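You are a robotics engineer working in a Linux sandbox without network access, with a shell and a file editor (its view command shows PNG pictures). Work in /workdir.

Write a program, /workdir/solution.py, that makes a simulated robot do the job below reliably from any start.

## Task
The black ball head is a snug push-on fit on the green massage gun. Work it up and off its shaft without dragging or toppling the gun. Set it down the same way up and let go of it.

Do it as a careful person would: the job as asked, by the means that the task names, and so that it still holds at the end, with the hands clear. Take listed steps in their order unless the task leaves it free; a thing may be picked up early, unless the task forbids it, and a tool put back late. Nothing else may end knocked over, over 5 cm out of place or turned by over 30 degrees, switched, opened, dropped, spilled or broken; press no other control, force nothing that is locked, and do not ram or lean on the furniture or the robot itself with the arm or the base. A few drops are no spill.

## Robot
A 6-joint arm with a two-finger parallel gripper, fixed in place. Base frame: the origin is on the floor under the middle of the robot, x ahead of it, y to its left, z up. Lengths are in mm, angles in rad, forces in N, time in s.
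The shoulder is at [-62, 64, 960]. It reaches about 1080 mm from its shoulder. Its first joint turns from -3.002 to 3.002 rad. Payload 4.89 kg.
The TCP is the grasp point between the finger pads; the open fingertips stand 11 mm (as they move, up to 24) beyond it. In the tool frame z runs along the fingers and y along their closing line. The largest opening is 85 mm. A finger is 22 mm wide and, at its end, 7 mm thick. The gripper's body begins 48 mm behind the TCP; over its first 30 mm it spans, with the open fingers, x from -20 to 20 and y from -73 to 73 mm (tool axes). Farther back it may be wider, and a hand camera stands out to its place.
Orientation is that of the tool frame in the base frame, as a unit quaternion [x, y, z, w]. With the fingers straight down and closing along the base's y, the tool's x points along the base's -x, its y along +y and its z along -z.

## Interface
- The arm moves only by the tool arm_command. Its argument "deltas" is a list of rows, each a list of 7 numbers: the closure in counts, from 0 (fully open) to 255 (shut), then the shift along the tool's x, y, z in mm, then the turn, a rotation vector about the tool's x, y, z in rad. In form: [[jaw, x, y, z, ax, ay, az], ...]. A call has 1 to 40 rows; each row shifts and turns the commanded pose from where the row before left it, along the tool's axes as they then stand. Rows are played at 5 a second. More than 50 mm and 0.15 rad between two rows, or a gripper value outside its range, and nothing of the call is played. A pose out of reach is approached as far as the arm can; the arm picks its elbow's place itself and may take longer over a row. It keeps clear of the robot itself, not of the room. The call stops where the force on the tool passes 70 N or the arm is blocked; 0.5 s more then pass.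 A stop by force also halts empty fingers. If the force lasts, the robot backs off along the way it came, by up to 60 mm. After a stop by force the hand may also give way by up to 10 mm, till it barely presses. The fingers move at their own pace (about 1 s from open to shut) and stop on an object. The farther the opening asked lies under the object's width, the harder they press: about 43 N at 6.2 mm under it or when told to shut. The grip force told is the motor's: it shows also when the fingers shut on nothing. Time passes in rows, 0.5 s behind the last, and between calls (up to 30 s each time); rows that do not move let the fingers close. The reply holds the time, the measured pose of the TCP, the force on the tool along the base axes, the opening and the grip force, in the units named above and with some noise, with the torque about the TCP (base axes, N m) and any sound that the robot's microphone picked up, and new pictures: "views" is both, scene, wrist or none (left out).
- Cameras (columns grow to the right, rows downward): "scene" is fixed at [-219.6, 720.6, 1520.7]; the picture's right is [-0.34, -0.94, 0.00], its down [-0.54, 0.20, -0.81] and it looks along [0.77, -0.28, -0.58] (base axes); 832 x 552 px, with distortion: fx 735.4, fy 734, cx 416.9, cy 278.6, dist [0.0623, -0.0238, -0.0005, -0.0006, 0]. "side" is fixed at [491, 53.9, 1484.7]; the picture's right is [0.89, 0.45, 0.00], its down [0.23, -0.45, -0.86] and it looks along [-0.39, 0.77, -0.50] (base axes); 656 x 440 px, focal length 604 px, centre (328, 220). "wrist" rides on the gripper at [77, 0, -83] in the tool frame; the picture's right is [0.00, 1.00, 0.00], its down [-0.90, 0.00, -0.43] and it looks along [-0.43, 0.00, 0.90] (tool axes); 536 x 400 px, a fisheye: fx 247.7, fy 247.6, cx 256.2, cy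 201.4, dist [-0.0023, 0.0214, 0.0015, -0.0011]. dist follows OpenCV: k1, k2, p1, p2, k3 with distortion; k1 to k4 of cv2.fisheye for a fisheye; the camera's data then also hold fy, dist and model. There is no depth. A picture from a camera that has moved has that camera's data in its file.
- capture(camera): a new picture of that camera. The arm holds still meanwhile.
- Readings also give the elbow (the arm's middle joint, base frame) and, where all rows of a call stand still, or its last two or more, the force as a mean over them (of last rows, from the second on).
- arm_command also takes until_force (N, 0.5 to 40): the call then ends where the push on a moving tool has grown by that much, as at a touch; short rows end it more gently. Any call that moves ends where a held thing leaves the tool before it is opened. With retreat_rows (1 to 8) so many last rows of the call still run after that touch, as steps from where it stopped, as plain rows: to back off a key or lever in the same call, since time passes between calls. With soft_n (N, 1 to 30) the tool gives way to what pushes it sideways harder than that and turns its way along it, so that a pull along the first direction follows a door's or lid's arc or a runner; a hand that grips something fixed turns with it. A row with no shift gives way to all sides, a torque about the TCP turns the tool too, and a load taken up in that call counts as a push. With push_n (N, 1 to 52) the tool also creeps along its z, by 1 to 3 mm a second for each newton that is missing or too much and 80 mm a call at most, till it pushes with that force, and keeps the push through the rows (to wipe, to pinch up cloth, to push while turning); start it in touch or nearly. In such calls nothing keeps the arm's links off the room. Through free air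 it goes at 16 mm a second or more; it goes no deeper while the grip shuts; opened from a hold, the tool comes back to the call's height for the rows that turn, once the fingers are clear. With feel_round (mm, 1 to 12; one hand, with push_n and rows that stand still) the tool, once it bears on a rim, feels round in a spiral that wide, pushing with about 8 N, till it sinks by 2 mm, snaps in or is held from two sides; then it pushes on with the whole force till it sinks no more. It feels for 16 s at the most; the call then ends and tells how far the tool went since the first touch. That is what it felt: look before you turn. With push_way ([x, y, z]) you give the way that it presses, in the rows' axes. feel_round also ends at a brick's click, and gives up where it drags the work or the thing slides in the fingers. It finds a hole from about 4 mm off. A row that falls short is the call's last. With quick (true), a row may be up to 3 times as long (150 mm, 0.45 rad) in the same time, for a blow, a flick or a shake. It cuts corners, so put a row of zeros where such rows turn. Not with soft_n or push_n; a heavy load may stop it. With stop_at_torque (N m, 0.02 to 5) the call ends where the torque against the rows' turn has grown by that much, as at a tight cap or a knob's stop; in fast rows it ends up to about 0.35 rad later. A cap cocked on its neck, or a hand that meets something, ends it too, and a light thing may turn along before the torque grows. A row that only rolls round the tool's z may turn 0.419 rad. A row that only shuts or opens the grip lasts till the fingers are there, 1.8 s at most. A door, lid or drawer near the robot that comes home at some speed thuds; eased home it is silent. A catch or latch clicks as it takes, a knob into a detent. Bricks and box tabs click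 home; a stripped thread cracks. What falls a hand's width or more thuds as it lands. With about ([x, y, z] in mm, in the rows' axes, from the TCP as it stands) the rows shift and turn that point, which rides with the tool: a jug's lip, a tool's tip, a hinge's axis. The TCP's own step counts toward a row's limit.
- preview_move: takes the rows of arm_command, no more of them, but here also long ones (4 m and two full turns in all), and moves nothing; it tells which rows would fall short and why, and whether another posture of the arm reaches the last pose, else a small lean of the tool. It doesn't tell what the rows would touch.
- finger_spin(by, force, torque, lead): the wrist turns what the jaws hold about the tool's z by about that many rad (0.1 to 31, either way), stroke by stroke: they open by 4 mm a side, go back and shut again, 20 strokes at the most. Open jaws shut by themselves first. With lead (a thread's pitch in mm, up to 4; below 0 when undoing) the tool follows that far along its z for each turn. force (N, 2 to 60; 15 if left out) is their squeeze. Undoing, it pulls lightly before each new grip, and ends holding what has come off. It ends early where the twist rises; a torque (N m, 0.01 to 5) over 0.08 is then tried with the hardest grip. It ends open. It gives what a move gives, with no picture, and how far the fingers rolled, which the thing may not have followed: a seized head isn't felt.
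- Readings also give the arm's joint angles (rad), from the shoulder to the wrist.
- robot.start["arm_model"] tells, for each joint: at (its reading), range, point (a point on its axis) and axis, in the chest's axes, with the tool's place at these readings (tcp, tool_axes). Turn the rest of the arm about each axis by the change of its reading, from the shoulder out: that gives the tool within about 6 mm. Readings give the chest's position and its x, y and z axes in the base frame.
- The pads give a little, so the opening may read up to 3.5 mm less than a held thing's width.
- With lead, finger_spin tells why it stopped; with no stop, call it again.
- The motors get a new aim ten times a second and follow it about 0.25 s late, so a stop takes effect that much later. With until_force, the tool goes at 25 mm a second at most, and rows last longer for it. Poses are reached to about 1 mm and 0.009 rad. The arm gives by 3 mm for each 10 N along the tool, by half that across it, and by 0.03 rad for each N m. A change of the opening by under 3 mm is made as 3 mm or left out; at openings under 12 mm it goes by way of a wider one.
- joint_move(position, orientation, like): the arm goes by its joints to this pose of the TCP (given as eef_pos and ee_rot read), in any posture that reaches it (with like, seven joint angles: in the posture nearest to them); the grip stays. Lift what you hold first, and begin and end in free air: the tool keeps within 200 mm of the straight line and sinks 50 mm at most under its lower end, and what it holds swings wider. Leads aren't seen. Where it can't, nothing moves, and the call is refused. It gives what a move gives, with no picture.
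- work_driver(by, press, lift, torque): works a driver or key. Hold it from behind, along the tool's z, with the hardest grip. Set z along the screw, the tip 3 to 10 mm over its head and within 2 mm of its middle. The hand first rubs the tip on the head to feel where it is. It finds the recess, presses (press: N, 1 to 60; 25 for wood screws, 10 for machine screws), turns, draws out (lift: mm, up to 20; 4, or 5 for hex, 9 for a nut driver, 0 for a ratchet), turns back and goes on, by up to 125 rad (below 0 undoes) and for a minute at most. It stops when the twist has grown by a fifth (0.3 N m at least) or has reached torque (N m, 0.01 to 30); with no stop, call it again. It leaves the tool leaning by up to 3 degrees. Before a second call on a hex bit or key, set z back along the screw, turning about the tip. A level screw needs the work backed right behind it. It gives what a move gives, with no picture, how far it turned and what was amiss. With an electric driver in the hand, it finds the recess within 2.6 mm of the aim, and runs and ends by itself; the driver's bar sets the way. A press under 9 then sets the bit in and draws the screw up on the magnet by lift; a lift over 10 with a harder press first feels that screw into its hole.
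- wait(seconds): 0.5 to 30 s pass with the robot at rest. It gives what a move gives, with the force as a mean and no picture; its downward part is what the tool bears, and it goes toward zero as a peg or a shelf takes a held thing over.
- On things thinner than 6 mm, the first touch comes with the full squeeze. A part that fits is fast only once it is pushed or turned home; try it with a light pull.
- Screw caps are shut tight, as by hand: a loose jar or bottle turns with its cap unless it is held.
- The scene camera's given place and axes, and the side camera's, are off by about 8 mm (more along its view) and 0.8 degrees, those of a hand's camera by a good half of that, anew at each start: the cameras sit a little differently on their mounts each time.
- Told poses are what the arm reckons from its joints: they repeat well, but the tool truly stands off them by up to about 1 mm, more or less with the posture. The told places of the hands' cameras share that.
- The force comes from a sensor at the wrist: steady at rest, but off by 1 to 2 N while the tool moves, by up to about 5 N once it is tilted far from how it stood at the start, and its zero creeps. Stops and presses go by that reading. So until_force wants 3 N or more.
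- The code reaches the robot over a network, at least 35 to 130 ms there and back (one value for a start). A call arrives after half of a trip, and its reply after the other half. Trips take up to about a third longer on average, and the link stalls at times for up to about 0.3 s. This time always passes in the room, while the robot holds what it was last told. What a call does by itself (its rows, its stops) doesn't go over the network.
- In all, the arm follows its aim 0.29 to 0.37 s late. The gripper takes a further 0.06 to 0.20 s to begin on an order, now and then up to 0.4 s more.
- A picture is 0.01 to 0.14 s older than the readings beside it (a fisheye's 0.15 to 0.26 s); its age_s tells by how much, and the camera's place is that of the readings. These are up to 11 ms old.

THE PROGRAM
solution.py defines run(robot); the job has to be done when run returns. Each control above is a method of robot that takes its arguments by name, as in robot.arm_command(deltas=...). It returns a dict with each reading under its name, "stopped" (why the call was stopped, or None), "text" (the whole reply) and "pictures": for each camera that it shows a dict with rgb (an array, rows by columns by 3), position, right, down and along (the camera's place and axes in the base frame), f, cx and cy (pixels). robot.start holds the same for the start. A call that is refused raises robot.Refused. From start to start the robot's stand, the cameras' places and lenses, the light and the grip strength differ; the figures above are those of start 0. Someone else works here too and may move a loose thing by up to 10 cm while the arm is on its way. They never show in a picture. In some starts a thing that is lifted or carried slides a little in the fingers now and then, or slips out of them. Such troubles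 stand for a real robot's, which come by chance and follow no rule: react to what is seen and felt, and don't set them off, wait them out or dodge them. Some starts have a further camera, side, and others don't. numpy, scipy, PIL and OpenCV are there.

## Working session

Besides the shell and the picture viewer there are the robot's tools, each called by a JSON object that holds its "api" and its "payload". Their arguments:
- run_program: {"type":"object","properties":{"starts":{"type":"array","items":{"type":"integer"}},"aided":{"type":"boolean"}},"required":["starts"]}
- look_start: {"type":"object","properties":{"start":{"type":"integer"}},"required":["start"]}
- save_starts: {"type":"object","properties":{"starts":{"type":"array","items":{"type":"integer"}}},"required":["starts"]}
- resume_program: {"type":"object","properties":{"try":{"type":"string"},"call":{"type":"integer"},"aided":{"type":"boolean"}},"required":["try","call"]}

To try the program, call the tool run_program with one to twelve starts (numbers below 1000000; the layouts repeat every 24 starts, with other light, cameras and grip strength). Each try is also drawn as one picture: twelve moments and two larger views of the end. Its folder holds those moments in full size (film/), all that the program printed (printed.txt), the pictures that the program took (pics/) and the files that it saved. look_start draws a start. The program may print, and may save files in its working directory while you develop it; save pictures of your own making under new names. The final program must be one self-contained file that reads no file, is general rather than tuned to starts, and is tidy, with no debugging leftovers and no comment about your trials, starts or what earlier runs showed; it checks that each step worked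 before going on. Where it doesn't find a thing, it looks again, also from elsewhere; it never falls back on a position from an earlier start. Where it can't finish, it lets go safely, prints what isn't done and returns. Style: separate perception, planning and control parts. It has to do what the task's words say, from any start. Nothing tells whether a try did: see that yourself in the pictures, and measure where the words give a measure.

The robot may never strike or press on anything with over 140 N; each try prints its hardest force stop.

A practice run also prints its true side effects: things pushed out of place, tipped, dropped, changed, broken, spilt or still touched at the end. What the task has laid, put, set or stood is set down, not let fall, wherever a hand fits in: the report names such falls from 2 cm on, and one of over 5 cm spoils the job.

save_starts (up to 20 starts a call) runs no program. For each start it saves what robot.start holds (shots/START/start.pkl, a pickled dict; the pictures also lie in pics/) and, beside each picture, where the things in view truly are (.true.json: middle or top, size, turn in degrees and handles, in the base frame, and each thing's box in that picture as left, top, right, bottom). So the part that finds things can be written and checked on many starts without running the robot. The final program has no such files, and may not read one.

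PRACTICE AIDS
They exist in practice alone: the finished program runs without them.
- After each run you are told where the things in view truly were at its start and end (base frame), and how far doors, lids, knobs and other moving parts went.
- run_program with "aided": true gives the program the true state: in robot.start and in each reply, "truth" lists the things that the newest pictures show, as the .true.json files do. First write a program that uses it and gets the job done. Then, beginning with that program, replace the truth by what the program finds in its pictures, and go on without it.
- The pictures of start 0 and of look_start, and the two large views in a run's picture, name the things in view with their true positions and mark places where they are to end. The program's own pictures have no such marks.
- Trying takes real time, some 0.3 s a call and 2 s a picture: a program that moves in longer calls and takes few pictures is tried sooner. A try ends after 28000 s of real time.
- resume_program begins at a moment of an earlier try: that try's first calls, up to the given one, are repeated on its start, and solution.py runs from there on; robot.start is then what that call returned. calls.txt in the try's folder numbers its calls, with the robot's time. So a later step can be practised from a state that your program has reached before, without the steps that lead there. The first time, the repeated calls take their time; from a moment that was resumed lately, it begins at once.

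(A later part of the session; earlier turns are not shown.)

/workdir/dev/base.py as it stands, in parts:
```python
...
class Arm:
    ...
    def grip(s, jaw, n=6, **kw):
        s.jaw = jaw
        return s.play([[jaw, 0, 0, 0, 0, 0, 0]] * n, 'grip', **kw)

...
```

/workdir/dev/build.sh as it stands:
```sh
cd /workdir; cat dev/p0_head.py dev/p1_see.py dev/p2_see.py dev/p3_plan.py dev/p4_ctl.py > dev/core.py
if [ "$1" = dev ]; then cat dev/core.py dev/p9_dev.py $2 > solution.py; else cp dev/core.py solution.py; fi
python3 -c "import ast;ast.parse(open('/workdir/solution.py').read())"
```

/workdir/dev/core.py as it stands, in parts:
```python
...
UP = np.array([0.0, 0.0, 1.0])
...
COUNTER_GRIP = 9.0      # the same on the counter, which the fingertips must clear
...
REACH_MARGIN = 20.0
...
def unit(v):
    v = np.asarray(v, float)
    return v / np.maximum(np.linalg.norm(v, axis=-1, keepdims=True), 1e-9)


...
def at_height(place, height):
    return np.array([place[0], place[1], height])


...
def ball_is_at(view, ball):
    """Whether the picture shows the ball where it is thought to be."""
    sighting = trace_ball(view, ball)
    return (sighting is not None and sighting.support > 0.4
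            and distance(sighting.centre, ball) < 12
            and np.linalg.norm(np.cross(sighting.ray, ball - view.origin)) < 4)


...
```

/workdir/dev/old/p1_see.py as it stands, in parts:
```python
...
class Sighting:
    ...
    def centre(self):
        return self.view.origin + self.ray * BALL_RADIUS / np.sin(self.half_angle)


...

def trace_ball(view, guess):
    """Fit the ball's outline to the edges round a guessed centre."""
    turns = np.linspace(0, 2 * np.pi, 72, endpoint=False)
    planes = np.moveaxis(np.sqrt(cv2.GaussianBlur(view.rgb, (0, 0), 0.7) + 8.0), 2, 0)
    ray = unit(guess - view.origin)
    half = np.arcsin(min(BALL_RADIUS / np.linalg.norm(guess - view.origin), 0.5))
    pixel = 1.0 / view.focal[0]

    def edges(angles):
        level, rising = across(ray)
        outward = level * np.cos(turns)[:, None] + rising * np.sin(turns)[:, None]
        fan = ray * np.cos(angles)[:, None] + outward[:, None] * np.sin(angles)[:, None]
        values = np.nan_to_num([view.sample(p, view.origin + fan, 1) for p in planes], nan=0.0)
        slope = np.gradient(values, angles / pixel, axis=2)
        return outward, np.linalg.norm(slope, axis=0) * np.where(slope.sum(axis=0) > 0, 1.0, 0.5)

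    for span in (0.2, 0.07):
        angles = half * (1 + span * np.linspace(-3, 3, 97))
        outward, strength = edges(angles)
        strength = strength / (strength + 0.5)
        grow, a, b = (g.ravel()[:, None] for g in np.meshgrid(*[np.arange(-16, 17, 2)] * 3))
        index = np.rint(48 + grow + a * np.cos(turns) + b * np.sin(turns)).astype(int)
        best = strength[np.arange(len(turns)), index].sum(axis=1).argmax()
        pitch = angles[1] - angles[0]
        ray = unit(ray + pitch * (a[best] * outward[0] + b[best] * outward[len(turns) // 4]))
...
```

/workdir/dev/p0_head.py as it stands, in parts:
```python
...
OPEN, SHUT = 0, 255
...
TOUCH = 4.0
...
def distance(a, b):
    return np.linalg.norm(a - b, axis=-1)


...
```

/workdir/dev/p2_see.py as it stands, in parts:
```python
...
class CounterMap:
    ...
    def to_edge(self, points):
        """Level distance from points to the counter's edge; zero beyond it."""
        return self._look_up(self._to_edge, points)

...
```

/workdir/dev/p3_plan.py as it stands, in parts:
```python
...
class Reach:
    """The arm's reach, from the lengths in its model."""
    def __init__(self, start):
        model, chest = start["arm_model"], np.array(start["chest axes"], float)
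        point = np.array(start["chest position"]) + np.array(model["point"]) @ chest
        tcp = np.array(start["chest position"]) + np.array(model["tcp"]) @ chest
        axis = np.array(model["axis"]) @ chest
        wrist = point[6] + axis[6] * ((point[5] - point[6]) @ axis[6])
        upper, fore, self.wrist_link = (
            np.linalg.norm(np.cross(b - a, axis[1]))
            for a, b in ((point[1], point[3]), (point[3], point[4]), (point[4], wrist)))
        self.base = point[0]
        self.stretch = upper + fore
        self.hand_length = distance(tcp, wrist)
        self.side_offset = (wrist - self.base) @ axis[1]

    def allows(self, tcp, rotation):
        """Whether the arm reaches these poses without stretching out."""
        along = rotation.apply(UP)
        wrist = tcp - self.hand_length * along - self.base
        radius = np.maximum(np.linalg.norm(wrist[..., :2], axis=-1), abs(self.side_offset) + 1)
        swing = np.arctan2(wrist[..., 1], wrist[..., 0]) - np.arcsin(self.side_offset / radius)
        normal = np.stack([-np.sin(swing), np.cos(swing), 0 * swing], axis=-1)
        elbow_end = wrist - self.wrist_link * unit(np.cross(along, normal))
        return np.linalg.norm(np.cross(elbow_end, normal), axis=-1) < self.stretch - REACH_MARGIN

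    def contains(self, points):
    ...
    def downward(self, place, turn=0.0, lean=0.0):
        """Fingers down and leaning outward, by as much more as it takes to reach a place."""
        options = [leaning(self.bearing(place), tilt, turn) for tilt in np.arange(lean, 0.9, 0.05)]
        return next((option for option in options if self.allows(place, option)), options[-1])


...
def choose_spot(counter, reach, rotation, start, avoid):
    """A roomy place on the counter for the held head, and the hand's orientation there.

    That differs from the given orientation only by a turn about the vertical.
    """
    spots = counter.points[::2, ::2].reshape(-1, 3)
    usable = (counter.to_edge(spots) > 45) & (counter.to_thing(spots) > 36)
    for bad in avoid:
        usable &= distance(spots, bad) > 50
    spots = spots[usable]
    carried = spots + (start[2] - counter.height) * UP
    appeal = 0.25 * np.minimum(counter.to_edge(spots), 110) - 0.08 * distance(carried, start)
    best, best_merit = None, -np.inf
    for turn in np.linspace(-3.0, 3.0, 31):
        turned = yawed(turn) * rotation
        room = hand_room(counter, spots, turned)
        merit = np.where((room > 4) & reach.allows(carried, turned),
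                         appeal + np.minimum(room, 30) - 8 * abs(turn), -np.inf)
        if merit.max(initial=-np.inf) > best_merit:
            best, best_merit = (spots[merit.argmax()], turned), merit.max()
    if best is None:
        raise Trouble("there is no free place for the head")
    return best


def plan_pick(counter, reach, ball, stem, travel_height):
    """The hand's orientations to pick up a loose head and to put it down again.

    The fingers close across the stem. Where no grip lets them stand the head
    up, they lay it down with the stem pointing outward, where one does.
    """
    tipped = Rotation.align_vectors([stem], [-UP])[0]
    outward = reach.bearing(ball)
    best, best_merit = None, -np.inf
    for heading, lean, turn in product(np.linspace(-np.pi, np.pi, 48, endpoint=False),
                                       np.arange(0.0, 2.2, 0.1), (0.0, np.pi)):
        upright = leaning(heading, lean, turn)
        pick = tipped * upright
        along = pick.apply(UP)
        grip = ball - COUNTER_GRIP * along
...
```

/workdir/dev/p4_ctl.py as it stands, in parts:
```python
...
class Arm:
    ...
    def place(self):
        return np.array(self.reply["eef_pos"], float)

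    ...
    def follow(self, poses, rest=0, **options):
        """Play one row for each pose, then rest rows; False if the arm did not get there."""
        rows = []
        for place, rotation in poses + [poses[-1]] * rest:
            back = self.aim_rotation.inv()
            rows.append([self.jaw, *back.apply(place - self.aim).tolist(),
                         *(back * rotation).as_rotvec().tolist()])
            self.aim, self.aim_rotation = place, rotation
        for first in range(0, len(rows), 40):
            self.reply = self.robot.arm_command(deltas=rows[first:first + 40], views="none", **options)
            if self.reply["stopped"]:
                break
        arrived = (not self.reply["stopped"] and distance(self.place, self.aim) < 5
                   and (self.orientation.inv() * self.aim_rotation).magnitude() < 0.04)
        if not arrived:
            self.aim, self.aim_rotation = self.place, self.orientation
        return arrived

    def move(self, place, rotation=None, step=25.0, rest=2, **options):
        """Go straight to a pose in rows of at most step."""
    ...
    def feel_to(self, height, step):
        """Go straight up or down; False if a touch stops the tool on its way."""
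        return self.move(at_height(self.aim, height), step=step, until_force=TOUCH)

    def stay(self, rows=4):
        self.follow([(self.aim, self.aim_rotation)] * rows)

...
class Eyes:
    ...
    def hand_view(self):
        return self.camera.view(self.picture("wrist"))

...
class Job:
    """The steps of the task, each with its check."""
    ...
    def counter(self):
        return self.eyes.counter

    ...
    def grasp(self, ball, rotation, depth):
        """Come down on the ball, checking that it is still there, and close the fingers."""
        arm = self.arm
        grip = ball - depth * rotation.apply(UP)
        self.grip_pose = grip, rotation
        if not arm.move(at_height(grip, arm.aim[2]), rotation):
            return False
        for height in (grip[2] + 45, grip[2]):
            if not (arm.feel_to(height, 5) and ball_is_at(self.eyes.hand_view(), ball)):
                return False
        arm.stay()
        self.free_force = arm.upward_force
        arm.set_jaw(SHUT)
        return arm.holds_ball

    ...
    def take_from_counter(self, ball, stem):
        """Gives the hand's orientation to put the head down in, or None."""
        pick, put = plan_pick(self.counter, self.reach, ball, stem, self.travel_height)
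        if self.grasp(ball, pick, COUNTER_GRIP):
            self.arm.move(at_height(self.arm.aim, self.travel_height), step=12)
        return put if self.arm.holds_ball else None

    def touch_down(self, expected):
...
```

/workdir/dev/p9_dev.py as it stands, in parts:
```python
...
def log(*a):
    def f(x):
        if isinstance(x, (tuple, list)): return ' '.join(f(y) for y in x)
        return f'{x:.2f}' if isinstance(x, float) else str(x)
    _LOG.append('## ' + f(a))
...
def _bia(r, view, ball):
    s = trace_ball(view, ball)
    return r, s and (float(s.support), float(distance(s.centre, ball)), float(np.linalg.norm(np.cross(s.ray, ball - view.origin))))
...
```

```bash
cd /workdir && python3 - <<'EOF'
s=open('dev/p3_plan.py').read()
s=s.replace('''        self.side_offset = (wrist - self.base) @ axis[1]
''','''        self.side_offset = (wrist - self.base) @ axis[1]
        self.most_roll = model["range"][6][1] - 0.3
''')
s=s.replace('''"""Whether the arm reaches these poses without stretching out."""''','''"""Whether the arm takes these poses, neither stretched out nor at its last joint's end."""''')
s=s.replace('''        elbow_end = wrist - self.wrist_link * unit(np.cross(along, normal))
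        return np.linalg.norm(np.cross(elbow_end, normal), axis=-1) < self.stretch - REACH_MARGIN
''','''        link = unit(np.cross(along, normal))
        span = np.linalg.norm(np.cross(wrist - self.wrist_link * link, normal), axis=-1)
        roll_cosine = link @ rotation.apply([-1, 0, 0])
        return (span < self.stretch - REACH_MARGIN) & (roll_cosine > np.cos(self.most_roll))
''')
s=s.replace("Rotation.align_vectors([stem], [-UP])[0]","Rotation.from_rotvec(unit(np.cross(stem, UP)) * np.arccos(-stem[2]))")
open('dev/p3_plan.py','w').write(s)
s=open('dev/p4_ctl.py').read()
s=s.replace('''        if self.grasp(ball, pick, COUNTER_GRIP):
            self.arm.move(at_height(self.arm.aim, self.travel_height), step=12)
        return put if self.arm.holds_ball else None
''','''        if not self.grasp(ball, pick, COUNTER_GRIP):
            return None
        above = at_height(self.arm.aim, self.travel_height)
        if self.arm.move(above, step=12):
            self.arm.move(above, self.reach.downward(above))
        return put if self.arm.holds_ball else None
''')
open('dev/p4_ctl.py','w').write(s)
EOF
sh dev/build.sh dev; cat > dev/t_roll.py <<'EOF'
import pickle,time
exec(open('dev/core.py').read().replace("        return (span <","        self.rc=roll_cosine\n        return (span <"))
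rec=pickle.load(open('runs/009_start22/rec.pkl','rb'));R=Reach(rec[0][2])
print([(round(float(np.arccos(R.rc)),2),l['joint angles'][6]) for n,k,l in rec[:8]+rec[-4:] if 'eef_pos' in l and (R.allows(np.array(l['eef_pos']),Rotation.from_quat(l['ee_rot'])) or True)])
s=unit([1,0,-.27]);print(Rotation.from_rotvec(unit(np.cross(s,UP))*np.arccos(-s[2])).apply(-UP),s)
EOF
python3 dev/t_roll.py
```

```text
[(1.13, 1.127), (0.18, -0.185), (1.22, 1.22), (1.57, -1.574), (0.19, -0.185), (2.03, -2.026), (2.02, -2.026)]
[ 0.96542908  0.         -0.26066585] [ 0.96542908  0.         -0.26066585]
```

{"api": "run_program", "payload": {"starts": [14,21,22], "aided": true}}

```text
start 14: the program ran to its end; ended at 126 s after 60 calls; force stops 0; side effects: none; picture: runs/010_start14/film.png
truly, at the start (base frame, mm): massage gun piston middle [301.0, 725.0, 978.0], slid to -0.0 (shut 0.0, open 8.0); ball massage head middle [301.0, 725.0, 1009.0], turned -50.0 degrees; massage gun middle [330.0, 767.0, 915.0], turned 145.0 degrees; massage gun power switch middle [339.0, 779.0, 917.0], turned to -0.0 degrees (shut 0.0, open 36.0)
truly, at the end (base frame, mm): massage gun piston middle [298.0, 726.0, 978.0], slid to -0.0 (shut 0.0, open 8.0); ball massage head middle [496.0, 790.0, 887.0], turned -86.0 degrees; blackened candle bulb middle [621.0, 677.0, 978.0], turned -50.0 degrees; candle bulb middle [687.0, 731.0, 1008.0], turned -50.0 degrees; spare candle bulb middle [582.0, 842.0, 887.0], turned -50.0 degrees; massage gun power switch middle [337.0, 778.0, 917.0], turned to -0.0 degrees (shut 0.0, open 36.0); right candle middle [621.0, 677.0, 925.0], turned to -0.0 degrees (shut -6.0, open 6.0); window candle bridge power switch middle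 [635.0, 730.0, 902.0], turned to -0.0 degrees (shut 0.0, open 36.0); spare candle bulb middle [612.0, 867.0, 887.0], turned -50.0 degrees; middle candle middle [687.0, 731.0, 940.0], turned to -0.0 degrees (shut -6.0, open 6.0); spare bulb tray middle [597.0, 854.0, 867.0], turned -140.0 degrees; massage gun middle [328.0, 766.0, 915.0], turned 143.0 degrees; golf ball washer crank middle [470.0, 985.0, 897.0], turned to 0.0 degrees (shut 0.0, open 360.0); candle bulb middle [752.0, 785.0, 978.0], turned -50.0 degrees; window candle bridge middle [679.0, 740.0, 875.0], turned -140.0 degrees; golf ball washer middle [462.0, 1002.0, 903.0], turned -140.0 degrees
truly, parts that move: massage gun piston slides from 0 (shut) to 8 (open) mm: -0 at the start, -0 to 8 on the way, -0 at the end; massage gun power switch turns from 0 (shut) to 36 (open) degrees: -0 at the start, -0 to -0 on the way, -0 at the end; right candle turns from -6 (shut) to 6 (open) degrees: -0 at the start, -0 to -0 on the way, -0 at the end; golf ball washer crank turns from 0 (shut) to 360 (open) degrees: 0 at the start, 0 to 0 on the way, 0 at the end; window candle bridge power switch turns from 0 (shut) to 36 (open) degrees: -0 at the start, -0 to -0 on the way, -0 at the end; middle candle turns from -6 (shut) to 6 (open) degrees: -0 at the start, -0 to -0 on the way, -0 at the end; left candle turns from -6 (shut) to 6 (open) degrees: -0 at the start, -0 to -0 on the way, -0 at the end
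Done: the head is off the gun and stands upright on the counter.

start 21: the program ran to its end; ended at 104 s after 47 calls; force stops 0; side effects: none; picture: runs/010_start21/film.png
truly, at the start (base frame, mm): massage gun piston middle [284.0, 718.0, 978.0], slid to -0.0 (shut 0.0, open 8.0); ball massage head middle [284.0, 718.0, 1009.0], turned -48.0 degrees; massage gun charger plug middle [578.0, 524.0, 975.0], turned -138.0 degrees
truly, at the end (base frame, mm): massage gun piston middle [283.0, 718.0, 978.0], slid to -0.0 (shut 0.0, open 8.0); ball massage head middle [475.0, 781.0, 887.0], turned -83.0 degrees; blackened candle bulb middle [605.0, 681.0, 978.0], turned -48.0 degrees; candle bulb middle [669.0, 737.0, 1008.0], turned -48.0 degrees; spare candle bulb middle [560.0, 844.0, 887.0], turned -48.0 degrees; massage gun power switch middle [320.0, 773.0, 917.0], turned to -0.0 degrees (shut 0.0, open 36.0); right candle middle [605.0, 681.0, 925.0], turned to -0.0 degrees (shut -6.0, open 6.0); window candle bridge power switch middle [618.0, 734.0, 902.0], turned to -0.0 degrees (shut 0.0, open 36.0); spare candle bulb middle [590.0, 871.0, 887.0], turned -48.0 degrees; middle candle middle [669.0, 737.0, 940.0], turned to -0.0 degrees (shut -6.0, open 6.0); spare bulb tray middle [575.0, 857.0, 867.0], turned -138.0 degrees; massage gun middle [311.0, 760.0, 915.0], turned 147.0 degrees; golf ball washer crank middle [443.0, 984.0, 897.0], turned to 0.0 degrees (shut 0.0, open 360.0); window candle bridge middle [661.0, 746.0, 875.0], turned -138.0 degrees; candle bulb middle [732.0, 794.0, 978.0], turned -48.0 degrees; massage gun charger middle [460.0, 580.0, 868.0], turned -138.0 degrees
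truly, parts that move: massage gun piston slides from 0 (shut) to 8 (open) mm: -0 at the start, -0 to 8 on the way, -0 at the end; massage gun power switch turns from 0 (shut) to 36 (open) degrees: -0 at the start, -0 to -0 on the way, -0 at the end; right candle turns from -6 (shut) to 6 (open) degrees: -0 at the start, -0 to -0 on the way, -0 at the end; golf ball washer crank turns from 0 (shut) to 360 (open) degrees: 0 at the start, 0 to 0 on the way, 0 at the end; window candle bridge power switch turns from 0 (shut) to 36 (open) degrees: -0 at the start, -0 to -0 on the way, -0 at the end; middle candle turns from -6 (shut) to 6 (open) degrees: -0 at the start, -0 to -0 on the way, -0 at the end
Done: the head is off the gun and stands upright on the counter.

start 22: the program ran to its end; ended at 112 s after 48 calls; force stops 0; side effects: none; picture: runs/010_start22/film.png
truly, at the start (base frame, mm): massage gun piston middle [464.0, 631.0, 978.0], slid to -0.0 (shut 0.0, open 8.0); bullet massage head middle [244.0, 645.0, 884.0], turned -6.0 degrees; flat massage head middle [302.0, 619.0, 877.0], turned -6.0 degrees; ball massage head middle [464.0, 631.0, 1009.0], turned -6.0 degrees; dead battery tub middle [258.0, 774.0, 887.0], turned -96.0 degrees; massage gun middle [456.0, 681.0, 915.0], turned -171.0 degrees; massage gun power switch middle [454.0, 696.0, 917.0], turned to -0.0 degrees (shut 0.0, open 36.0)
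truly, at the end (base frame, mm): massage gun piston middle [465.0, 628.0, 978.0], slid to -0.0 (shut 0.0, open 8.0); ball massage head middle [159.0, 631.0, 887.0], turned -17.0 degrees; bullet massage head middle [244.0, 645.0, 884.0], turned -6.0 degrees; flat massage head middle [302.0, 619.0, 877.0], turned -6.0 degrees; dead battery tub middle [258.0, 774.0, 887.0], turned -96.0 degrees; massage gun power switch middle [455.0, 693.0, 917.0], turned to -0.0 degrees (shut 0.0, open 36.0); massage gun middle [458.0, 678.0, 915.0], turned -171.0 degrees; golf ball washer middle [387.0, 941.0, 903.0], turned -96.0 degrees; golf ball washer crank middle [404.0, 935.0, 897.0], turned to 0.0 degrees (shut 0.0, open 360.0)
truly, parts that move: massage gun piston slides from 0 (shut) to 8 (open) mm: -0 at the start, -0 to 8 on the way, -0 at the end; massage gun power switch turns from 0 (shut) to 36 (open) degrees: -0 at the start, -0 to -0 on the way, -0 at the end; right candle turns from -6 (shut) to 6 (open) degrees: -0 at the start, -0 to -0 on the way, -0 at the end; golf ball washer crank turns from 0 (shut) to 360 (open) degrees: 0 at the start, 0 to 0 on the way, 0 at the end; window candle bridge power switch turns from 0 (shut) to 36 (open) degrees: -0 at the start, -0 to -0 on the way, -0 at the end
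Done: the head is off the gun and stands upright on the counter.
```

```bash
cd /workdir && cat > dev/show.sh <<'EOF'
# compact view of a run's log
grep -v ' capture ' runs/$1/log.txt | sed -e 's/stopped in row \([0-9]*\): the force on the tool changed[^|]*/STOP\1 /' -e 's/ g=[0-9.]*//' -e 's/|ston\[[^]]*\]/|/' -e 's/  */ /g' | cut -c1-170
EOF
sh dev/show.sh 010_start14; for s in 21 22; do echo == $s;  sh dev/show.sh 010_start$s | grep '##' | grep -v rock; done
```

```text
## find_head 0.72 0.81 [ 290. 723.2 1019.6]
## find_head 0.91 0.88 [ 298. 728.3 1008.7]
 1 arm13 t=3.8 p=[297.1,728.3,1198.8] F=[0.34,-0.13,0.58] w=85.2 |n-0.0 |head[301,725,1009]y-50t0 | gun[330,767,915]y145t0 
## find_head 0.38 0.82 [ 298.8 720.4 1016.8]
 3 arm13 t=7.3 p=[297.5,720.5,1199.5] F=[0.42,0.07,0.29] w=85.2 |n-0.0 |head[301,725,1009]y-50t0 | gun[330,767,915]y145t0 
## find_head 0.66 0.86 [ 295.9 727.8 1016.5]
 5 arm6 t=9.4 p=[295.2,727.8,1101.2] F=[0.42,0.23,0.12] w=85.2 |n-0.0 |head[301,725,1009]y-50t0 | gun[330,767,915]y145t0 
## find_head 0.77 0.86 [ 296.6 727.4 1018. ]
 7 arm24 t=15.1 p=[295.1,727.9,1101.7] F=[0.1,0.46,-0.06] w=85.2 |n-0.0 |head[301,725,1009]y-50t0 | gun[330,767,915]y145t0 
## find_head 0.71 1.00 [ 305.2 722.6 1018. ]
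 9 arm14 t=18.8 p=[303.2,723.6,1076.2] F=[0.3,-0.09,0.45] w=85.2 |n-0.0 |head[301,725,1009]y-50t0 | gun[330,767,915]y145t0 
## find_head 0.71 0.76 [ 298.4 719.5 1017.5]
## least_squares [ 301.3 725.8 1015.2 -0.7 2.4 5.5] 1.84 0.07
 11 arm3 t=20.7 p=[299.4,725.4,1076.2] F=[0.61,0.21,0.52] w=85.2 |n-0.0 |head[301,725,1009]y-50t0 | gun[330,767,915]y145t0 
 12 arm5 t=22.4 p=[299.3,725.6,1064.3] F=[-0.02,-0.03,0.58] w=85.2 |n-0.0 |head[301,725,1009]y-50t0 | gun[330,767,915]y145t0 
## ball_is_at False 0.39 6.76 1.09
 14 arm3 t=23.8 p=[299.5,725.5,1074.5] F=[0.2,-0.1,0.18] w=85.2 |n-0.0 |head[301,725,1009]y-50t0 | gun[330,767,915]y145t0 
 15 arm5 t=25.4 p=[299.0,725.7,1075.4] F=[0.05,-0.24,0.34] w=85.2 |n-0.0 |head[301,725,1009]y-50t0 | gun[330,767,915]y145t0 
## find_head 0.49 0.78 [ 301.6 726.3 1015.1]
 17 arm13 t=28.9 p=[299.6,727.4,1100.2] F=[0.02,0.24,0.18] w=85.2 |n-0.0 |head[301,725,1009]y-50t0 | gun[330,767,915]y145t0 
## find_head 0.78 0.93 [ 302.2 725.5 1014.2]
 19 arm24 t=34.7 p=[299.4,727.7,1099.7] F=[0.02,0.6,0.05] w=85.2 |n-0.0 |head[301,725,1009]y-50t0 | gun[330,767,915]y145t0 
## find_head 0.73 0.90 [ 300.3 726.1 1014.2]
 21 arm13 t=38.1 p=[298.1,728.4,1075.2] F=[0.41,0.03,0.54] w=85.2 |n-0.0 |head[301,725,1009]y-50t0 | gun[330,767,915]y145t0 
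## find_head 0.56 0.71 [ 301.3 725.2 1015.5]
## least_squares [ 301.2 725.5 1015.1 0. -0.3 0.1] 0.69 0.10
 23 arm3 t=39.8 p=[298.3,726.2,1075.0] F=[0.07,-0.23,0.32] w=85.2 |n-0.0 |head[301,725,1009]y-50t0 | gun[330,767,915]y145t0 
 24 arm5 t=41.5 p=[298.4,726.4,1063.7] F=[0.17,0.14,0.4] w=85.2 |n-0.0 |head[301,725,1009]y-50t0 | gun[330,767,915]y145t0 
## ball_is_at True 0.69 0.69 0.23
 26 arm12 t=44.7 p=[298.4,726.3,1019.6] F=[0.07,-0.03,0.67] w=85.2 |n-0.0 |head[301,725,1009]y-50t0 | gun[330,767,915]y145t0 
## ball_is_at True 0.79 1.41 0.61
 28 arm4 t=46.3 p=[298.4,726.3,1019.7] F=[0.03,-0.08,0.77] w=85.2 |n-0.0 |head[301,725,1009]y-50t0 | gun[330,767,915]y145t0 
 29 arm8 t=49.6 p=[298.9,726.0,1019.4] F=[0.93,-0.59,0.99] w=43.5 |n-0.0 |head[299,727,1010]y-52t0 | gun[330,766,915]y143t0 
 30 arm8 t=51.8 p=[298.6,726.1,1025.3] F=[1.05,-0.79,-0.66] w=43.5 |n5.8 |head[299,727,1015]y-52t1 | gun[329,766,915]y143t0 
 31 arm5 t=53.5 p=[299.1,726.1,1026.1] F=[0.73,-0.67,-0.72] w=43.5 |n6.6 |head[299,727,1016]y-52t1 | gun[330,766,915]y143t0 
 32 arm5 t=55.1 p=[298.3,726.5,1026.8] F=[1.41,-0.93,-0.42] w=43.5 |n7.3 |head[298,727,1017]y-52t1 | gun[329,766,915]y143t1 
 33 arm5 t=56.8 p=[298.6,726.5,1027.3] F=[1.19,-0.54,-1.74] w=43.5 |n8.0 |head[299,727,1018]y-52t1 | gun[329,766,915]y143t1 
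 34 arm20 t=61.5 p=[298.2,726.5,1028.3] F=[0.74,-0.15,-0.46] w=43.5 |n6.5 |head[298,727,1019]y-52t1 | gun[329,767,915]y143t1 
## rock 
 35 arm5 t=63.1 p=[298.2,726.4,1029.0] F=[0.53,-0.5,-0.61] w=43.5 |n7.3 |head[298,727,1019]y-52t1 | gun[329,767,915]y143t1 
 36 arm5 t=64.8 p=[298.4,726.4,1029.6] F=[0.42,-0.5,-0.83] w=43.5 |n8.0 |head[299,727,1020]y-52t1 | gun[329,767,915]y143t1 
 37 arm5 t=66.5 p=[298.5,726.5,1029.7] F=[0.45,-0.2,-2.63] w=43.5 |n8.0 |head[299,727,1020]y-52t1 | gun[329,767,915]y143t1 
 38 arm20 t=71.1 p=[298.6,726.8,1031.4] F=[0.21,-0.33,-0.03] w=43.5 |n-0.0 |head[299,728,1022]y-52t0 | gun[328,766,915]y143t0 
## rock 
 39 arm5 t=72.8 p=[298.6,726.8,1031.4] F=[0.3,-0.5,-0.06] w=43.5 |n-0.0 |head[299,728,1022]y-52t0 | gun[328,766,915]y143t0 
 40 arm5 t=74.4 p=[298.3,726.0,1033.2] F=[0.3,-0.01,-0.09] w=43.5 |n-0.0 |head[298,727,1023]y-52t0 | gun[328,766,915]y143t0 
 41 arm5 t=76.1 p=[298.1,726.0,1034.1] F=[-0.01,-0.19,-0.05] w=43.5 |n-0.0 |head[298,727,1024]y-52t0 | gun[328,766,915]y143t0 
 42 arm5 t=77.8 p=[298.1,726.0,1035.0] F=[0.04,-0.23,-0.28] w=43.5 |n-0.0 |head[298,727,1025]y-52t0 | gun[328,766,915]y143t0 
 43 arm5 t=79.4 p=[298.3,726.2,1035.8] F=[0.19,-0.24,-0.11] w=43.5 |n-0.0 |head[299,727,1026]y-52t0 | gun[328,766,915]y143t0 
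 44 arm5 t=81.1 p=[298.4,726.1,1036.9] F=[0.24,-0.08,-0.2] w=43.5 |n-0.0 |head[299,727,1027]y-52t0 | gun[328,766,915]y143t0 
 45 arm18 t=85.4 p=[298.4,726.0,1060.4] F=[0.22,-0.63,-0.14] w=43.5 |n-0.0 |head[299,727,1051]y-52t0 | gun[328,766,915]y143t0 
## work_off True
## choose_spot [501.2 789.5 861.2] [ 24. 18. -96.] [-76. -58. -30.] 164.00 26.56
 46 arm14 t=88.8 p=[498.7,791.5,1060.1] F=[0.08,-0.28,0.21] w=43.5 |n-0.0 |head[499,792,1050]y-86t1 | gun[328,766,915]y143t0 
## spot_is_bare True
 48 arm30 t=95.6 p=[497.7,791.0,922.5] F=[0.05,0.12,0.38] w=43.5 |n-0.0 |head[496,790,918]y-86t1 | gun[328,766,915]y143t0 
 49 arm40 t=103.5 p=[496.7,790.4,892.2] F=[0.4,-0.3,0.7] w=43.5 STOP36 |n-0.0 |head[496,790,887]y-86t1 | gun[328,766,915]y143t0 
 50 arm16 t=105.0 p=[496.7,790.4,892.1] F=[0.4,-0.3,0.8] w=43.5 STOP5 |n-0.0 |head[496,790,887]y-86t1 | gun[328,766,915]y143t0 
## touch_down True -5.07
 51 arm8 t=107.8 p=[496.6,790.4,892.0] F=[0.31,-0.13,0.36] w=85.2 |n-0.0 |head[496,790,887]y-86t0 | gun[328,766,915]y143t0 
 52 arm15 t=111.5 p=[497.8,790.4,1074.1] F=[-0.13,-0.04,0.09] w=85.2 |n-0.0 |head[496,790,887]y-86t0 | gun[328,766,915]y143t0 
 53 arm6 t=113.4 p=[497.7,790.7,1074.6] F=[0.44,0.15,0.19] w=85.2 |n-0.0 |head[496,790,887]y-86t0 | gun[328,766,915]y143t0 
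## find_head 1.00 1.00 [496.3 790.8 888.6]
 55 arm13 t=116.9 p=[497.8,791.4,1099.5] F=[0.11,-0.13,0.2] w=85.2 |n-0.0 |head[496,790,887]y-86t0 | gun[328,766,915]y143t0 
## find_head 1.00 1.00 [496.9 789.5 886. ]
 57 arm24 t=122.6 p=[497.9,789.9,1099.3] F=[0.39,-0.02,0.46] w=85.2 |n-0.0 |head[496,790,887]y-86t0 | gun[328,766,915]y143t0 
## find_head 1.00 1.00 [494.6 790.8 886.6]
 59 arm13 t=126.1 p=[495.7,791.2,1074.1] F=[-0.1,-0.61,0.6] w=85.2 |n-0.0 |head[496,790,887]y-86t0 | gun[328,766,915]y143t0 
## find_head 1.00 1.00 [496.2 790.9 888.5]
## least_squares [495.4 789.7 891.3 0. -0.1 -0. ] 0.56 0.28
== 21
## find_head 0.54 0.67 [ 274.7 720.7 1009.4]
## find_head 0.84 0.82 [ 281.2 726.2 1009.1]
## find_head 0.33 0.89 [ 286.1 714.5 1011.9]
## find_head 0.58 0.93 [ 280.5 714.8 1010.4]
## find_head 0.82 0.86 [ 282. 715.9 1012.7]
## find_head 0.69 0.97 [ 285.7 719.8 1012.5]
## find_head 0.56 0.71 [ 285.5 716.4 1013.2]
## least_squares [ 283.4 718. 1015. 1.4 0.6 0.6] 1.43 0.29
## ball_is_at True 0.56 2.49 0.58
## ball_is_at True 0.79 0.65 0.23
## work_off True
## choose_spot [475.4 782. 861. ] [ 23. 18. -96.] [-75. -59. -30.] 172.00 25.60
## spot_is_bare True
## touch_down True 0.17
## find_head 1.00 1.00 [475.6 783.2 888. ]
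## find_head 1.00 1.00 [476.4 781.2 886.5]
## find_head 1.00 1.00 [473.5 782.7 886.7]
## find_head 1.00 1.00 [475.7 783.3 888.1]
## least_squares [474.6 781.4 892.7 -0. -0.1 -0. ] 0.71 0.35
== 22
## find_head 0.77 0.82 [ 470.1 623.4 1014.2]
## find_head 0.76 0.81 [ 460.9 643.9 1010. ]
## find_head 0.51 0.90 [ 463.6 633.4 1006.8]
## find_head 0.91 0.86 [ 465.8 631.8 1006.5]
## find_head 0.93 0.85 [ 466.8 631.7 1007.3]
## find_head 0.57 0.90 [ 460.6 631.6 1007.2]
## find_head 0.83 0.86 [ 464.7 635.8 1008.3]
## least_squares [ 463.7 631.2 1013. -2. -0.8 -3.8] 1.26 0.36
## ball_is_at True 0.82 2.59 0.18
## ball_is_at True 0.82 1.94 0.28
## work_off True
## choose_spot [159.7 631.2 859. ] [ 21. 21. -96.] [-66. -69. -30.] 60.00 33.60
## spot_is_bare True
## touch_down True 0.01
## find_head 1.00 1.00 [159.4 632.7 885.8]
## find_head 1.00 1.00 [160.8 631. 884.8]
## find_head 1.00 1.00 [157. 631.6 883.8]
## find_head 1.00 1.00 [159.3 633.7 886. ]
## least_squares [159. 631.1 891.8 -0. 0.1 -0.1] 0.82 0.41
```

```bash
cd /workdir && python3 - <<'EOF'
s=open('dev/p1_see.py').read()
s=s.replace('''def trace_ball(view, guess):
    """Fit the ball's outline to the edges round a guessed centre."""''','''def trace_ball(view, guess, spans=(0.2, 0.07)):
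    """Fit the ball's outline to the edges round a guess that is off by these shares of it."""''')
s=s.replace("for span in (0.2, 0.07):","for span in spans:")
s=s.replace("    sighting = trace_ball(view, ball)\n","    sighting = trace_ball(view, ball, spans=(0.07,))\n")
open('dev/p1_see.py','w').write(s)
s=open('dev/p3_plan.py').read()
s=s.replace("appeal + np.minimum(room, 30) - 8 * abs(turn)","appeal + np.minimum(room, 20) - 5 * abs(turn)")
s=s.replace("0.25 * np.minimum(counter.to_edge(spots), 110) - 0.08 * distance(carried, start)","0.25 * np.minimum(counter.to_edge(spots), 110) - 0.1 * distance(carried, start)")
open('dev/p3_plan.py','w').write(s)
s=open('dev/p4_ctl.py').read()
s=s.replace("        if not arrived:\n","        if not arrived or self.jaw == OPEN:\n")
s=s.replace('''        for height in (grip[2] + 45, grip[2]):
            if not (arm.feel_to(height, 5) and ball_is_at(self.eyes.hand_view(), ball)):
                return False
        arm.stay()
''','''        for place in (grip + 45 * UP, grip):
            if not (arm.move(place, rotation, step=5, until_force=TOUCH)
                    and ball_is_at(self.eyes.hand_view(), ball)):
                return False
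        arm.move(grip, rotation, rest=4)
''')
open('dev/p4_ctl.py','w').write(s)
s=open('dev/p9_dev.py').read()
s=s.replace("s = trace_ball(view, ball)","s = trace_ball(view, ball, (0.07,))")
open('dev/p9_dev.py','w').write(s)
EOF
cat > dev/x_drop.py <<'EOF'

# test only: open the fingers once on the way to the spot
_sd = Job.set_down
_state = {'n': 0}
def _drop(self, rotation):
    _state['n'] += 1
    if _state['n'] > 1: return _sd(self, rotation)
    arm = self.arm
    rng = np.random.default_rng(int(arm.place[0] * 10))
    spot, turned = choose_spot(self.counter, self.reach, rotation, arm.aim, [])
    share = rng.uniform(0.5, 1.0); h = rng.choice([60, 110, 199])
    p = arm.aim + share * (at_height(spot, arm.aim[2]) - arm.aim)
    if h < 190: p = spot
    arm.move(at_height(p, arm.aim[2]), turned); arm.move(at_height(p, self.counter.height + h))
    arm.move(arm.aim, arm.aim_rotation * Rotation.from_rotvec(rng.normal(size=3) * 0.15))
    log('DROP', float(share), int(h))
    arm.jaw = 100; arm.stay(5); arm.jaw = SHUT; arm.stay(5)
    return False
Job.set_down = _drop
EOF
sh dev/build.sh dev dev/x_drop.py
```

```text
(no output)
```

{"api": "run_program", "payload": {"starts": [24,25,26,27], "aided": true}}

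```text
start 24: the program ran to its end; ended at 198 s after 79 calls; force stops 0; side effects: head ball tipped; massager was pushed out of place; picture: runs/011_start24/film.png
truly, at the start (base frame, mm): massage gun piston middle [363.0, 688.0, 978.0], slid to -0.0 (shut 0.0, open 8.0); ball massage head middle [363.0, 688.0, 1009.0], turned -52.0 degrees; massage gun charger plug middle [644.0, 475.0, 975.0], turned -142.0 degrees; massage gun charger middle [531.0, 539.0, 868.0], turned -142.0 degrees; massage gun charger cord middle [613.0, 474.0, 887.0]; massage gun middle [393.0, 728.0, 915.0], turned 143.0 degrees; massage gun power switch middle [403.0, 740.0, 917.0], turned to -0.0 degrees (shut 0.0, open 36.0); blackened candle bulb middle [682.0, 630.0, 978.0], turned -52.0 degrees; right candle middle [682.0, 630.0, 925.0], turned to -0.0 degrees (shut -6.0, open 6.0)
truly, at the end (base frame, mm): massage gun piston middle [307.0, 652.0, 978.0], slid to -0.0 (shut 0.0, open 8.0); blackened candle bulb middle [682.0, 630.0, 978.0], turned -52.0 degrees; ball massage head middle [541.0, 703.0, 880.0], turned -132.0 degrees; right candle middle [682.0, 630.0, 925.0], turned to -0.0 degrees (shut -6.0, open 6.0); candle bulb middle [749.0, 683.0, 1008.0], turned -52.0 degrees; window candle bridge power switch middle [697.0, 683.0, 902.0], turned to -0.0 degrees (shut 0.0, open 36.0); spare candle bulb middle [647.0, 796.0, 887.0], turned -52.0 degrees; middle candle middle [749.0, 683.0, 940.0], turned to -0.0 degrees (shut -6.0, open 6.0); massage gun charger middle [531.0, 539.0, 868.0], turned -142.0 degrees; massage gun charger plug middle [644.0, 475.0, 975.0], turned -142.0 degrees; spare candle bulb middle [678.0, 821.0, 887.0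], turned -52.0 degrees; spare bulb tray middle [663.0, 808.0, 867.0], turned -142.0 degrees; massage gun power switch middle [330.0, 714.0, 917.0], turned to -0.0 degrees (shut 0.0, open 36.0); window candle bridge middle [741.0, 692.0, 875.0], turned -142.0 degrees; massage gun middle [325.0, 700.0, 915.0], turned 160.0 degrees; candle bulb middle [815.0, 735.0, 978.0], turned -52.0 degrees
truly, parts that move: massage gun piston slides from 0 (shut) to 8 (open) mm: -0 at the start, -0 to 8 on the way, -0 at the end; massage gun power switch turns from 0 (shut) to 36 (open) degrees: -0 at the start, -0 to -0 on the way, -0 at the end; right candle turns from -6 (shut) to 6 (open) degrees: -0 at the start, -0 to -0 on the way, -0 at the end; golf ball washer crank turns from 0 (shut) to 360 (open) degrees: 0 at the start, 0 to 0 on the way, 0 at the end; window candle bridge power switch turns from 0 (shut) to 36 (open) degrees: -0 at the start, -0 to -0 on the way, -0 at the end; middle candle turns from -6 (shut) to 6 (open) degrees: -0 at the start, -0 to -0 on the way, -0 at the end
Not done: standing the head up on the counter (there is no free place for the head).

start 25: the program ran to its end; ended at 164 s after 69 calls; force stops 0; side effects: head ball tipped; picture: runs/011_start25/film.png
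truly, at the start (base frame, mm): massage gun piston middle [277.0, 797.0, 978.0], slid to -0.0 (shut 0.0, open 8.0); massage gun charger plug middle [571.0, 604.0, 975.0], turned -138.0 degrees; massage gun charger cord middle [540.0, 600.0, 887.0]; massage gun charger middle [453.0, 660.0, 868.0], turned -138.0 degrees; ball massage head middle [277.0, 797.0, 1009.0], turned -48.0 degrees
truly, at the end (base frame, mm): massage gun piston middle [276.0, 796.0, 978.0], slid to -0.0 (shut 0.0, open 8.0); massage gun power switch middle [312.0, 852.0, 917.0], turned to -0.0 degrees (shut 0.0, open 36.0); ball massage head middle [421.0, 829.0, 880.0], turned -24.0 degrees; blackened candle bulb middle [598.0, 761.0, 978.0], turned -48.0 degrees; massage gun middle [304.0, 839.0, 915.0], turned 147.0 degrees; right candle middle [598.0, 761.0, 925.0], turned to -0.0 degrees (shut -6.0, open 6.0); spare candle bulb middle [552.0, 924.0, 887.0], turned -48.0 degrees; candle bulb middle [661.0, 818.0, 1008.0], turned -48.0 degrees; window candle bridge power switch middle [610.0, 815.0, 902.0], turned to -0.0 degrees (shut 0.0, open 36.0); massage gun charger middle [454.0, 660.0, 868.0], turned -138.0 degrees; middle candle middle [661.0, 818.0, 940.0], turned to -0.0 degrees (shut -6.0, open 6.0); spare candle bulb middle [582.0, 951.0, 887.0], turned -48.0 degrees; spare bulb tray middle [567.0, 937.0, 867.0], turned -138.0 degrees; massage gun charger plug middle [571.0, 604.0, 975.0], turned -138.0 degrees; golf ball washer crank middle [435.0, 1063.0, 897.0], turned to 0.0 degrees (shut 0.0, open 360.0); window candle bridge middle [653.0, 826.0, 875.0], turned -138.0 degrees
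truly, parts that move: massage gun piston slides from 0 (shut) to 8 (open) mm: -0 at the start, -0 to 8 on the way, -0 at the end; massage gun power switch turns from 0 (shut) to 36 (open) degrees: -0 at the start, -0 to -0 on the way, -0 at the end; golf ball washer crank turns from 0 (shut) to 360 (open) degrees: 0 at the start, 0 to 0 on the way, 0 at the end; right candle turns from -6 (shut) to 6 (open) degrees: -0 at the start, -0 to -0 on the way, -0 at the end; window candle bridge power switch turns from 0 (shut) to 36 (open) degrees: -0 at the start, -0 to -0 on the way, -0 at the end; middle candle turns from -6 (shut) to 6 (open) degrees: -0 at the start, -0 to -0 on the way, -0 at the end
Not done: standing the head up on the counter (there is no free place for the head).

start 26: the program ran to its end; ended at 444 s after 174 calls; force stops 0; side effects: head ball tipped; picture: runs/011_start26/film.png
truly, at the start (base frame, mm): massage gun piston middle [255.0, 752.0, 978.0], slid to -0.0 (shut 0.0, open 8.0)
truly, at the end (base frame, mm): massage gun piston middle [256.0, 751.0, 978.0], slid to -0.0 (shut 0.0, open 8.0); ball massage head middle [395.0, 719.0, 880.0], turned -21.0 degrees; massage gun middle [237.0, 798.0, 915.0], turned -158.0 degrees; massage gun charger middle [468.0, 819.0, 868.0], turned -83.0 degrees; massage gun power switch middle [231.0, 813.0, 917.0], turned to -0.0 degrees (shut 0.0, open 36.0); massage gun charger plug middle [582.0, 883.0, 975.0], turned -83.0 degrees; massage gun charger cord middle [567.0, 855.0, 887.0]; blackened candle bulb middle [469.0, 995.0, 978.0], turned 7.0 degrees; right candle middle [469.0, 995.0, 925.0], turned to -0.0 degrees (shut -6.0, open 6.0); flat massage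 head middle [100.0, 703.0, 877.0], turned 7.0 degrees; window candle bridge power switch middle [432.0, 1036.0, 902.0], turned to -0.0 degrees (shut 0.0, open 36.0); candle bulb middle [458.0, 1079.0, 1008.0], turned 7.0 degrees; middle candle middle [458.0, 1079.0, 940.0], turned to -0.0 degrees (shut -6.0, open 6.0); spare candle bulb middle [309.0, 1051.0, 887.0], turned 7.0 degrees; bullet massage head middle [38.0, 715.0, 884.0], turned 7.0 degrees; window candle bridge middle [447.0, 1078.0, 875.0], turned -83.0 degrees
truly, parts that move: massage gun piston slides from 0 (shut) to 8 (open) mm: -0 at the start, -0 to 8 on the way, -0 at the end; massage gun power switch turns from 0 (shut) to 36 (open) degrees: -0 at the start, -0 to -0 on the way, -0 at the end; right candle turns from -6 (shut) to 6 (open) degrees: -0 at the start, -0 to -0 on the way, -0 at the end; golf ball washer crank turns from 0 (shut) to 360 (open) degrees: 0 at the start, 0 to 0 on the way, 0 at the end; window candle bridge power switch turns from 0 (shut) to 36 (open) degrees: -0 at the start, -0 to -0 on the way, -0 at the end; middle candle turns from -6 (shut) to 6 (open) degrees: -0 at the start, -0 to -0 on the way, -0 at the end; left candle turns from -6 (shut) to 6 (open) degrees: -0 at the start, -0 to -0 on the way, -0 at the end
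Not done: standing the head up on the counter (no place on the counter took the head).

start 27: the program ran to its end; ended at 272 s after 104 calls; force stops 0; side effects: head ball tipped; picture: runs/011_start27/film.png
truly, at the start (base frame, mm): massage gun piston middle [182.0, 738.0, 978.0], slid to -0.0 (shut 0.0, open 8.0)
truly, at the end (base frame, mm): massage gun piston middle [177.0, 735.0, 978.0], slid to -0.0 (shut 0.0, open 8.0); ball massage head middle [344.0, 798.0, 880.0], turned -105.0 degrees; blackened candle bulb middle [505.0, 754.0, 978.0], turned -39.0 degrees; massage gun power switch middle [203.0, 796.0, 917.0], turned to -0.0 degrees (shut 0.0, open 36.0); right candle middle [505.0, 754.0, 925.0], turned to -0.0 degrees (shut -6.0, open 6.0); candle bulb middle [558.0, 821.0, 1008.0], turned -39.0 degrees; massage gun middle [197.0, 782.0, 915.0], turned 157.0 degrees; window candle bridge power switch middle [508.0, 809.0, 902.0], turned to -0.0 degrees (shut 0.0, open 36.0); spare candle bulb middle [433.0, 908.0, 887.0], turned -39.0 degrees; middle candle middle [558.0, 821.0, 940.0], turned to -0.0 degrees (shut -6.0, open 6.0); massage gun charger middle [379.0, 631.0, 868.0], turned -129.0 degrees; spare candle bulb middle [458.0, 939.0, 887.0], turned -39.0 degrees; spare bulb tray middle [446.0, 923.0, 867.0], turned -129.0 degrees; massage gun charger plug middle [504.0, 595.0, 975.0], turned -129.0 degrees; window candle bridge middle [549.0, 828.0, 875.0], turned -129.0 degrees; golf ball washer crank middle [295.0, 1026.0, 897.0], turned to 0.0 degrees (shut 0.0, open 360.0)
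truly, parts that move: massage gun piston slides from 0 (shut) to 8 (open) mm: -0 at the start, -0 to 8 on the way, -0 at the end; massage gun power switch turns from 0 (shut) to 36 (open) degrees: -0 at the start, -0 to -0 on the way, -0 at the end; right candle turns from -6 (shut) to 6 (open) degrees: -0 at the start, -0 to -0 on the way, -0 at the end; golf ball washer crank turns from 0 (shut) to 360 (open) degrees: 0 at the start, 0 to 0 on the way, 0 at the end; window candle bridge power switch turns from 0 (shut) to 36 (open) degrees: -0 at the start, -0 to -0 on the way, -0 at the end; middle candle turns from -6 (shut) to 6 (open) degrees: -0 at the start, -0 to -0 on the way, -0 at the end
Not done: standing the head up on the counter (no place on the counter took the head).
```

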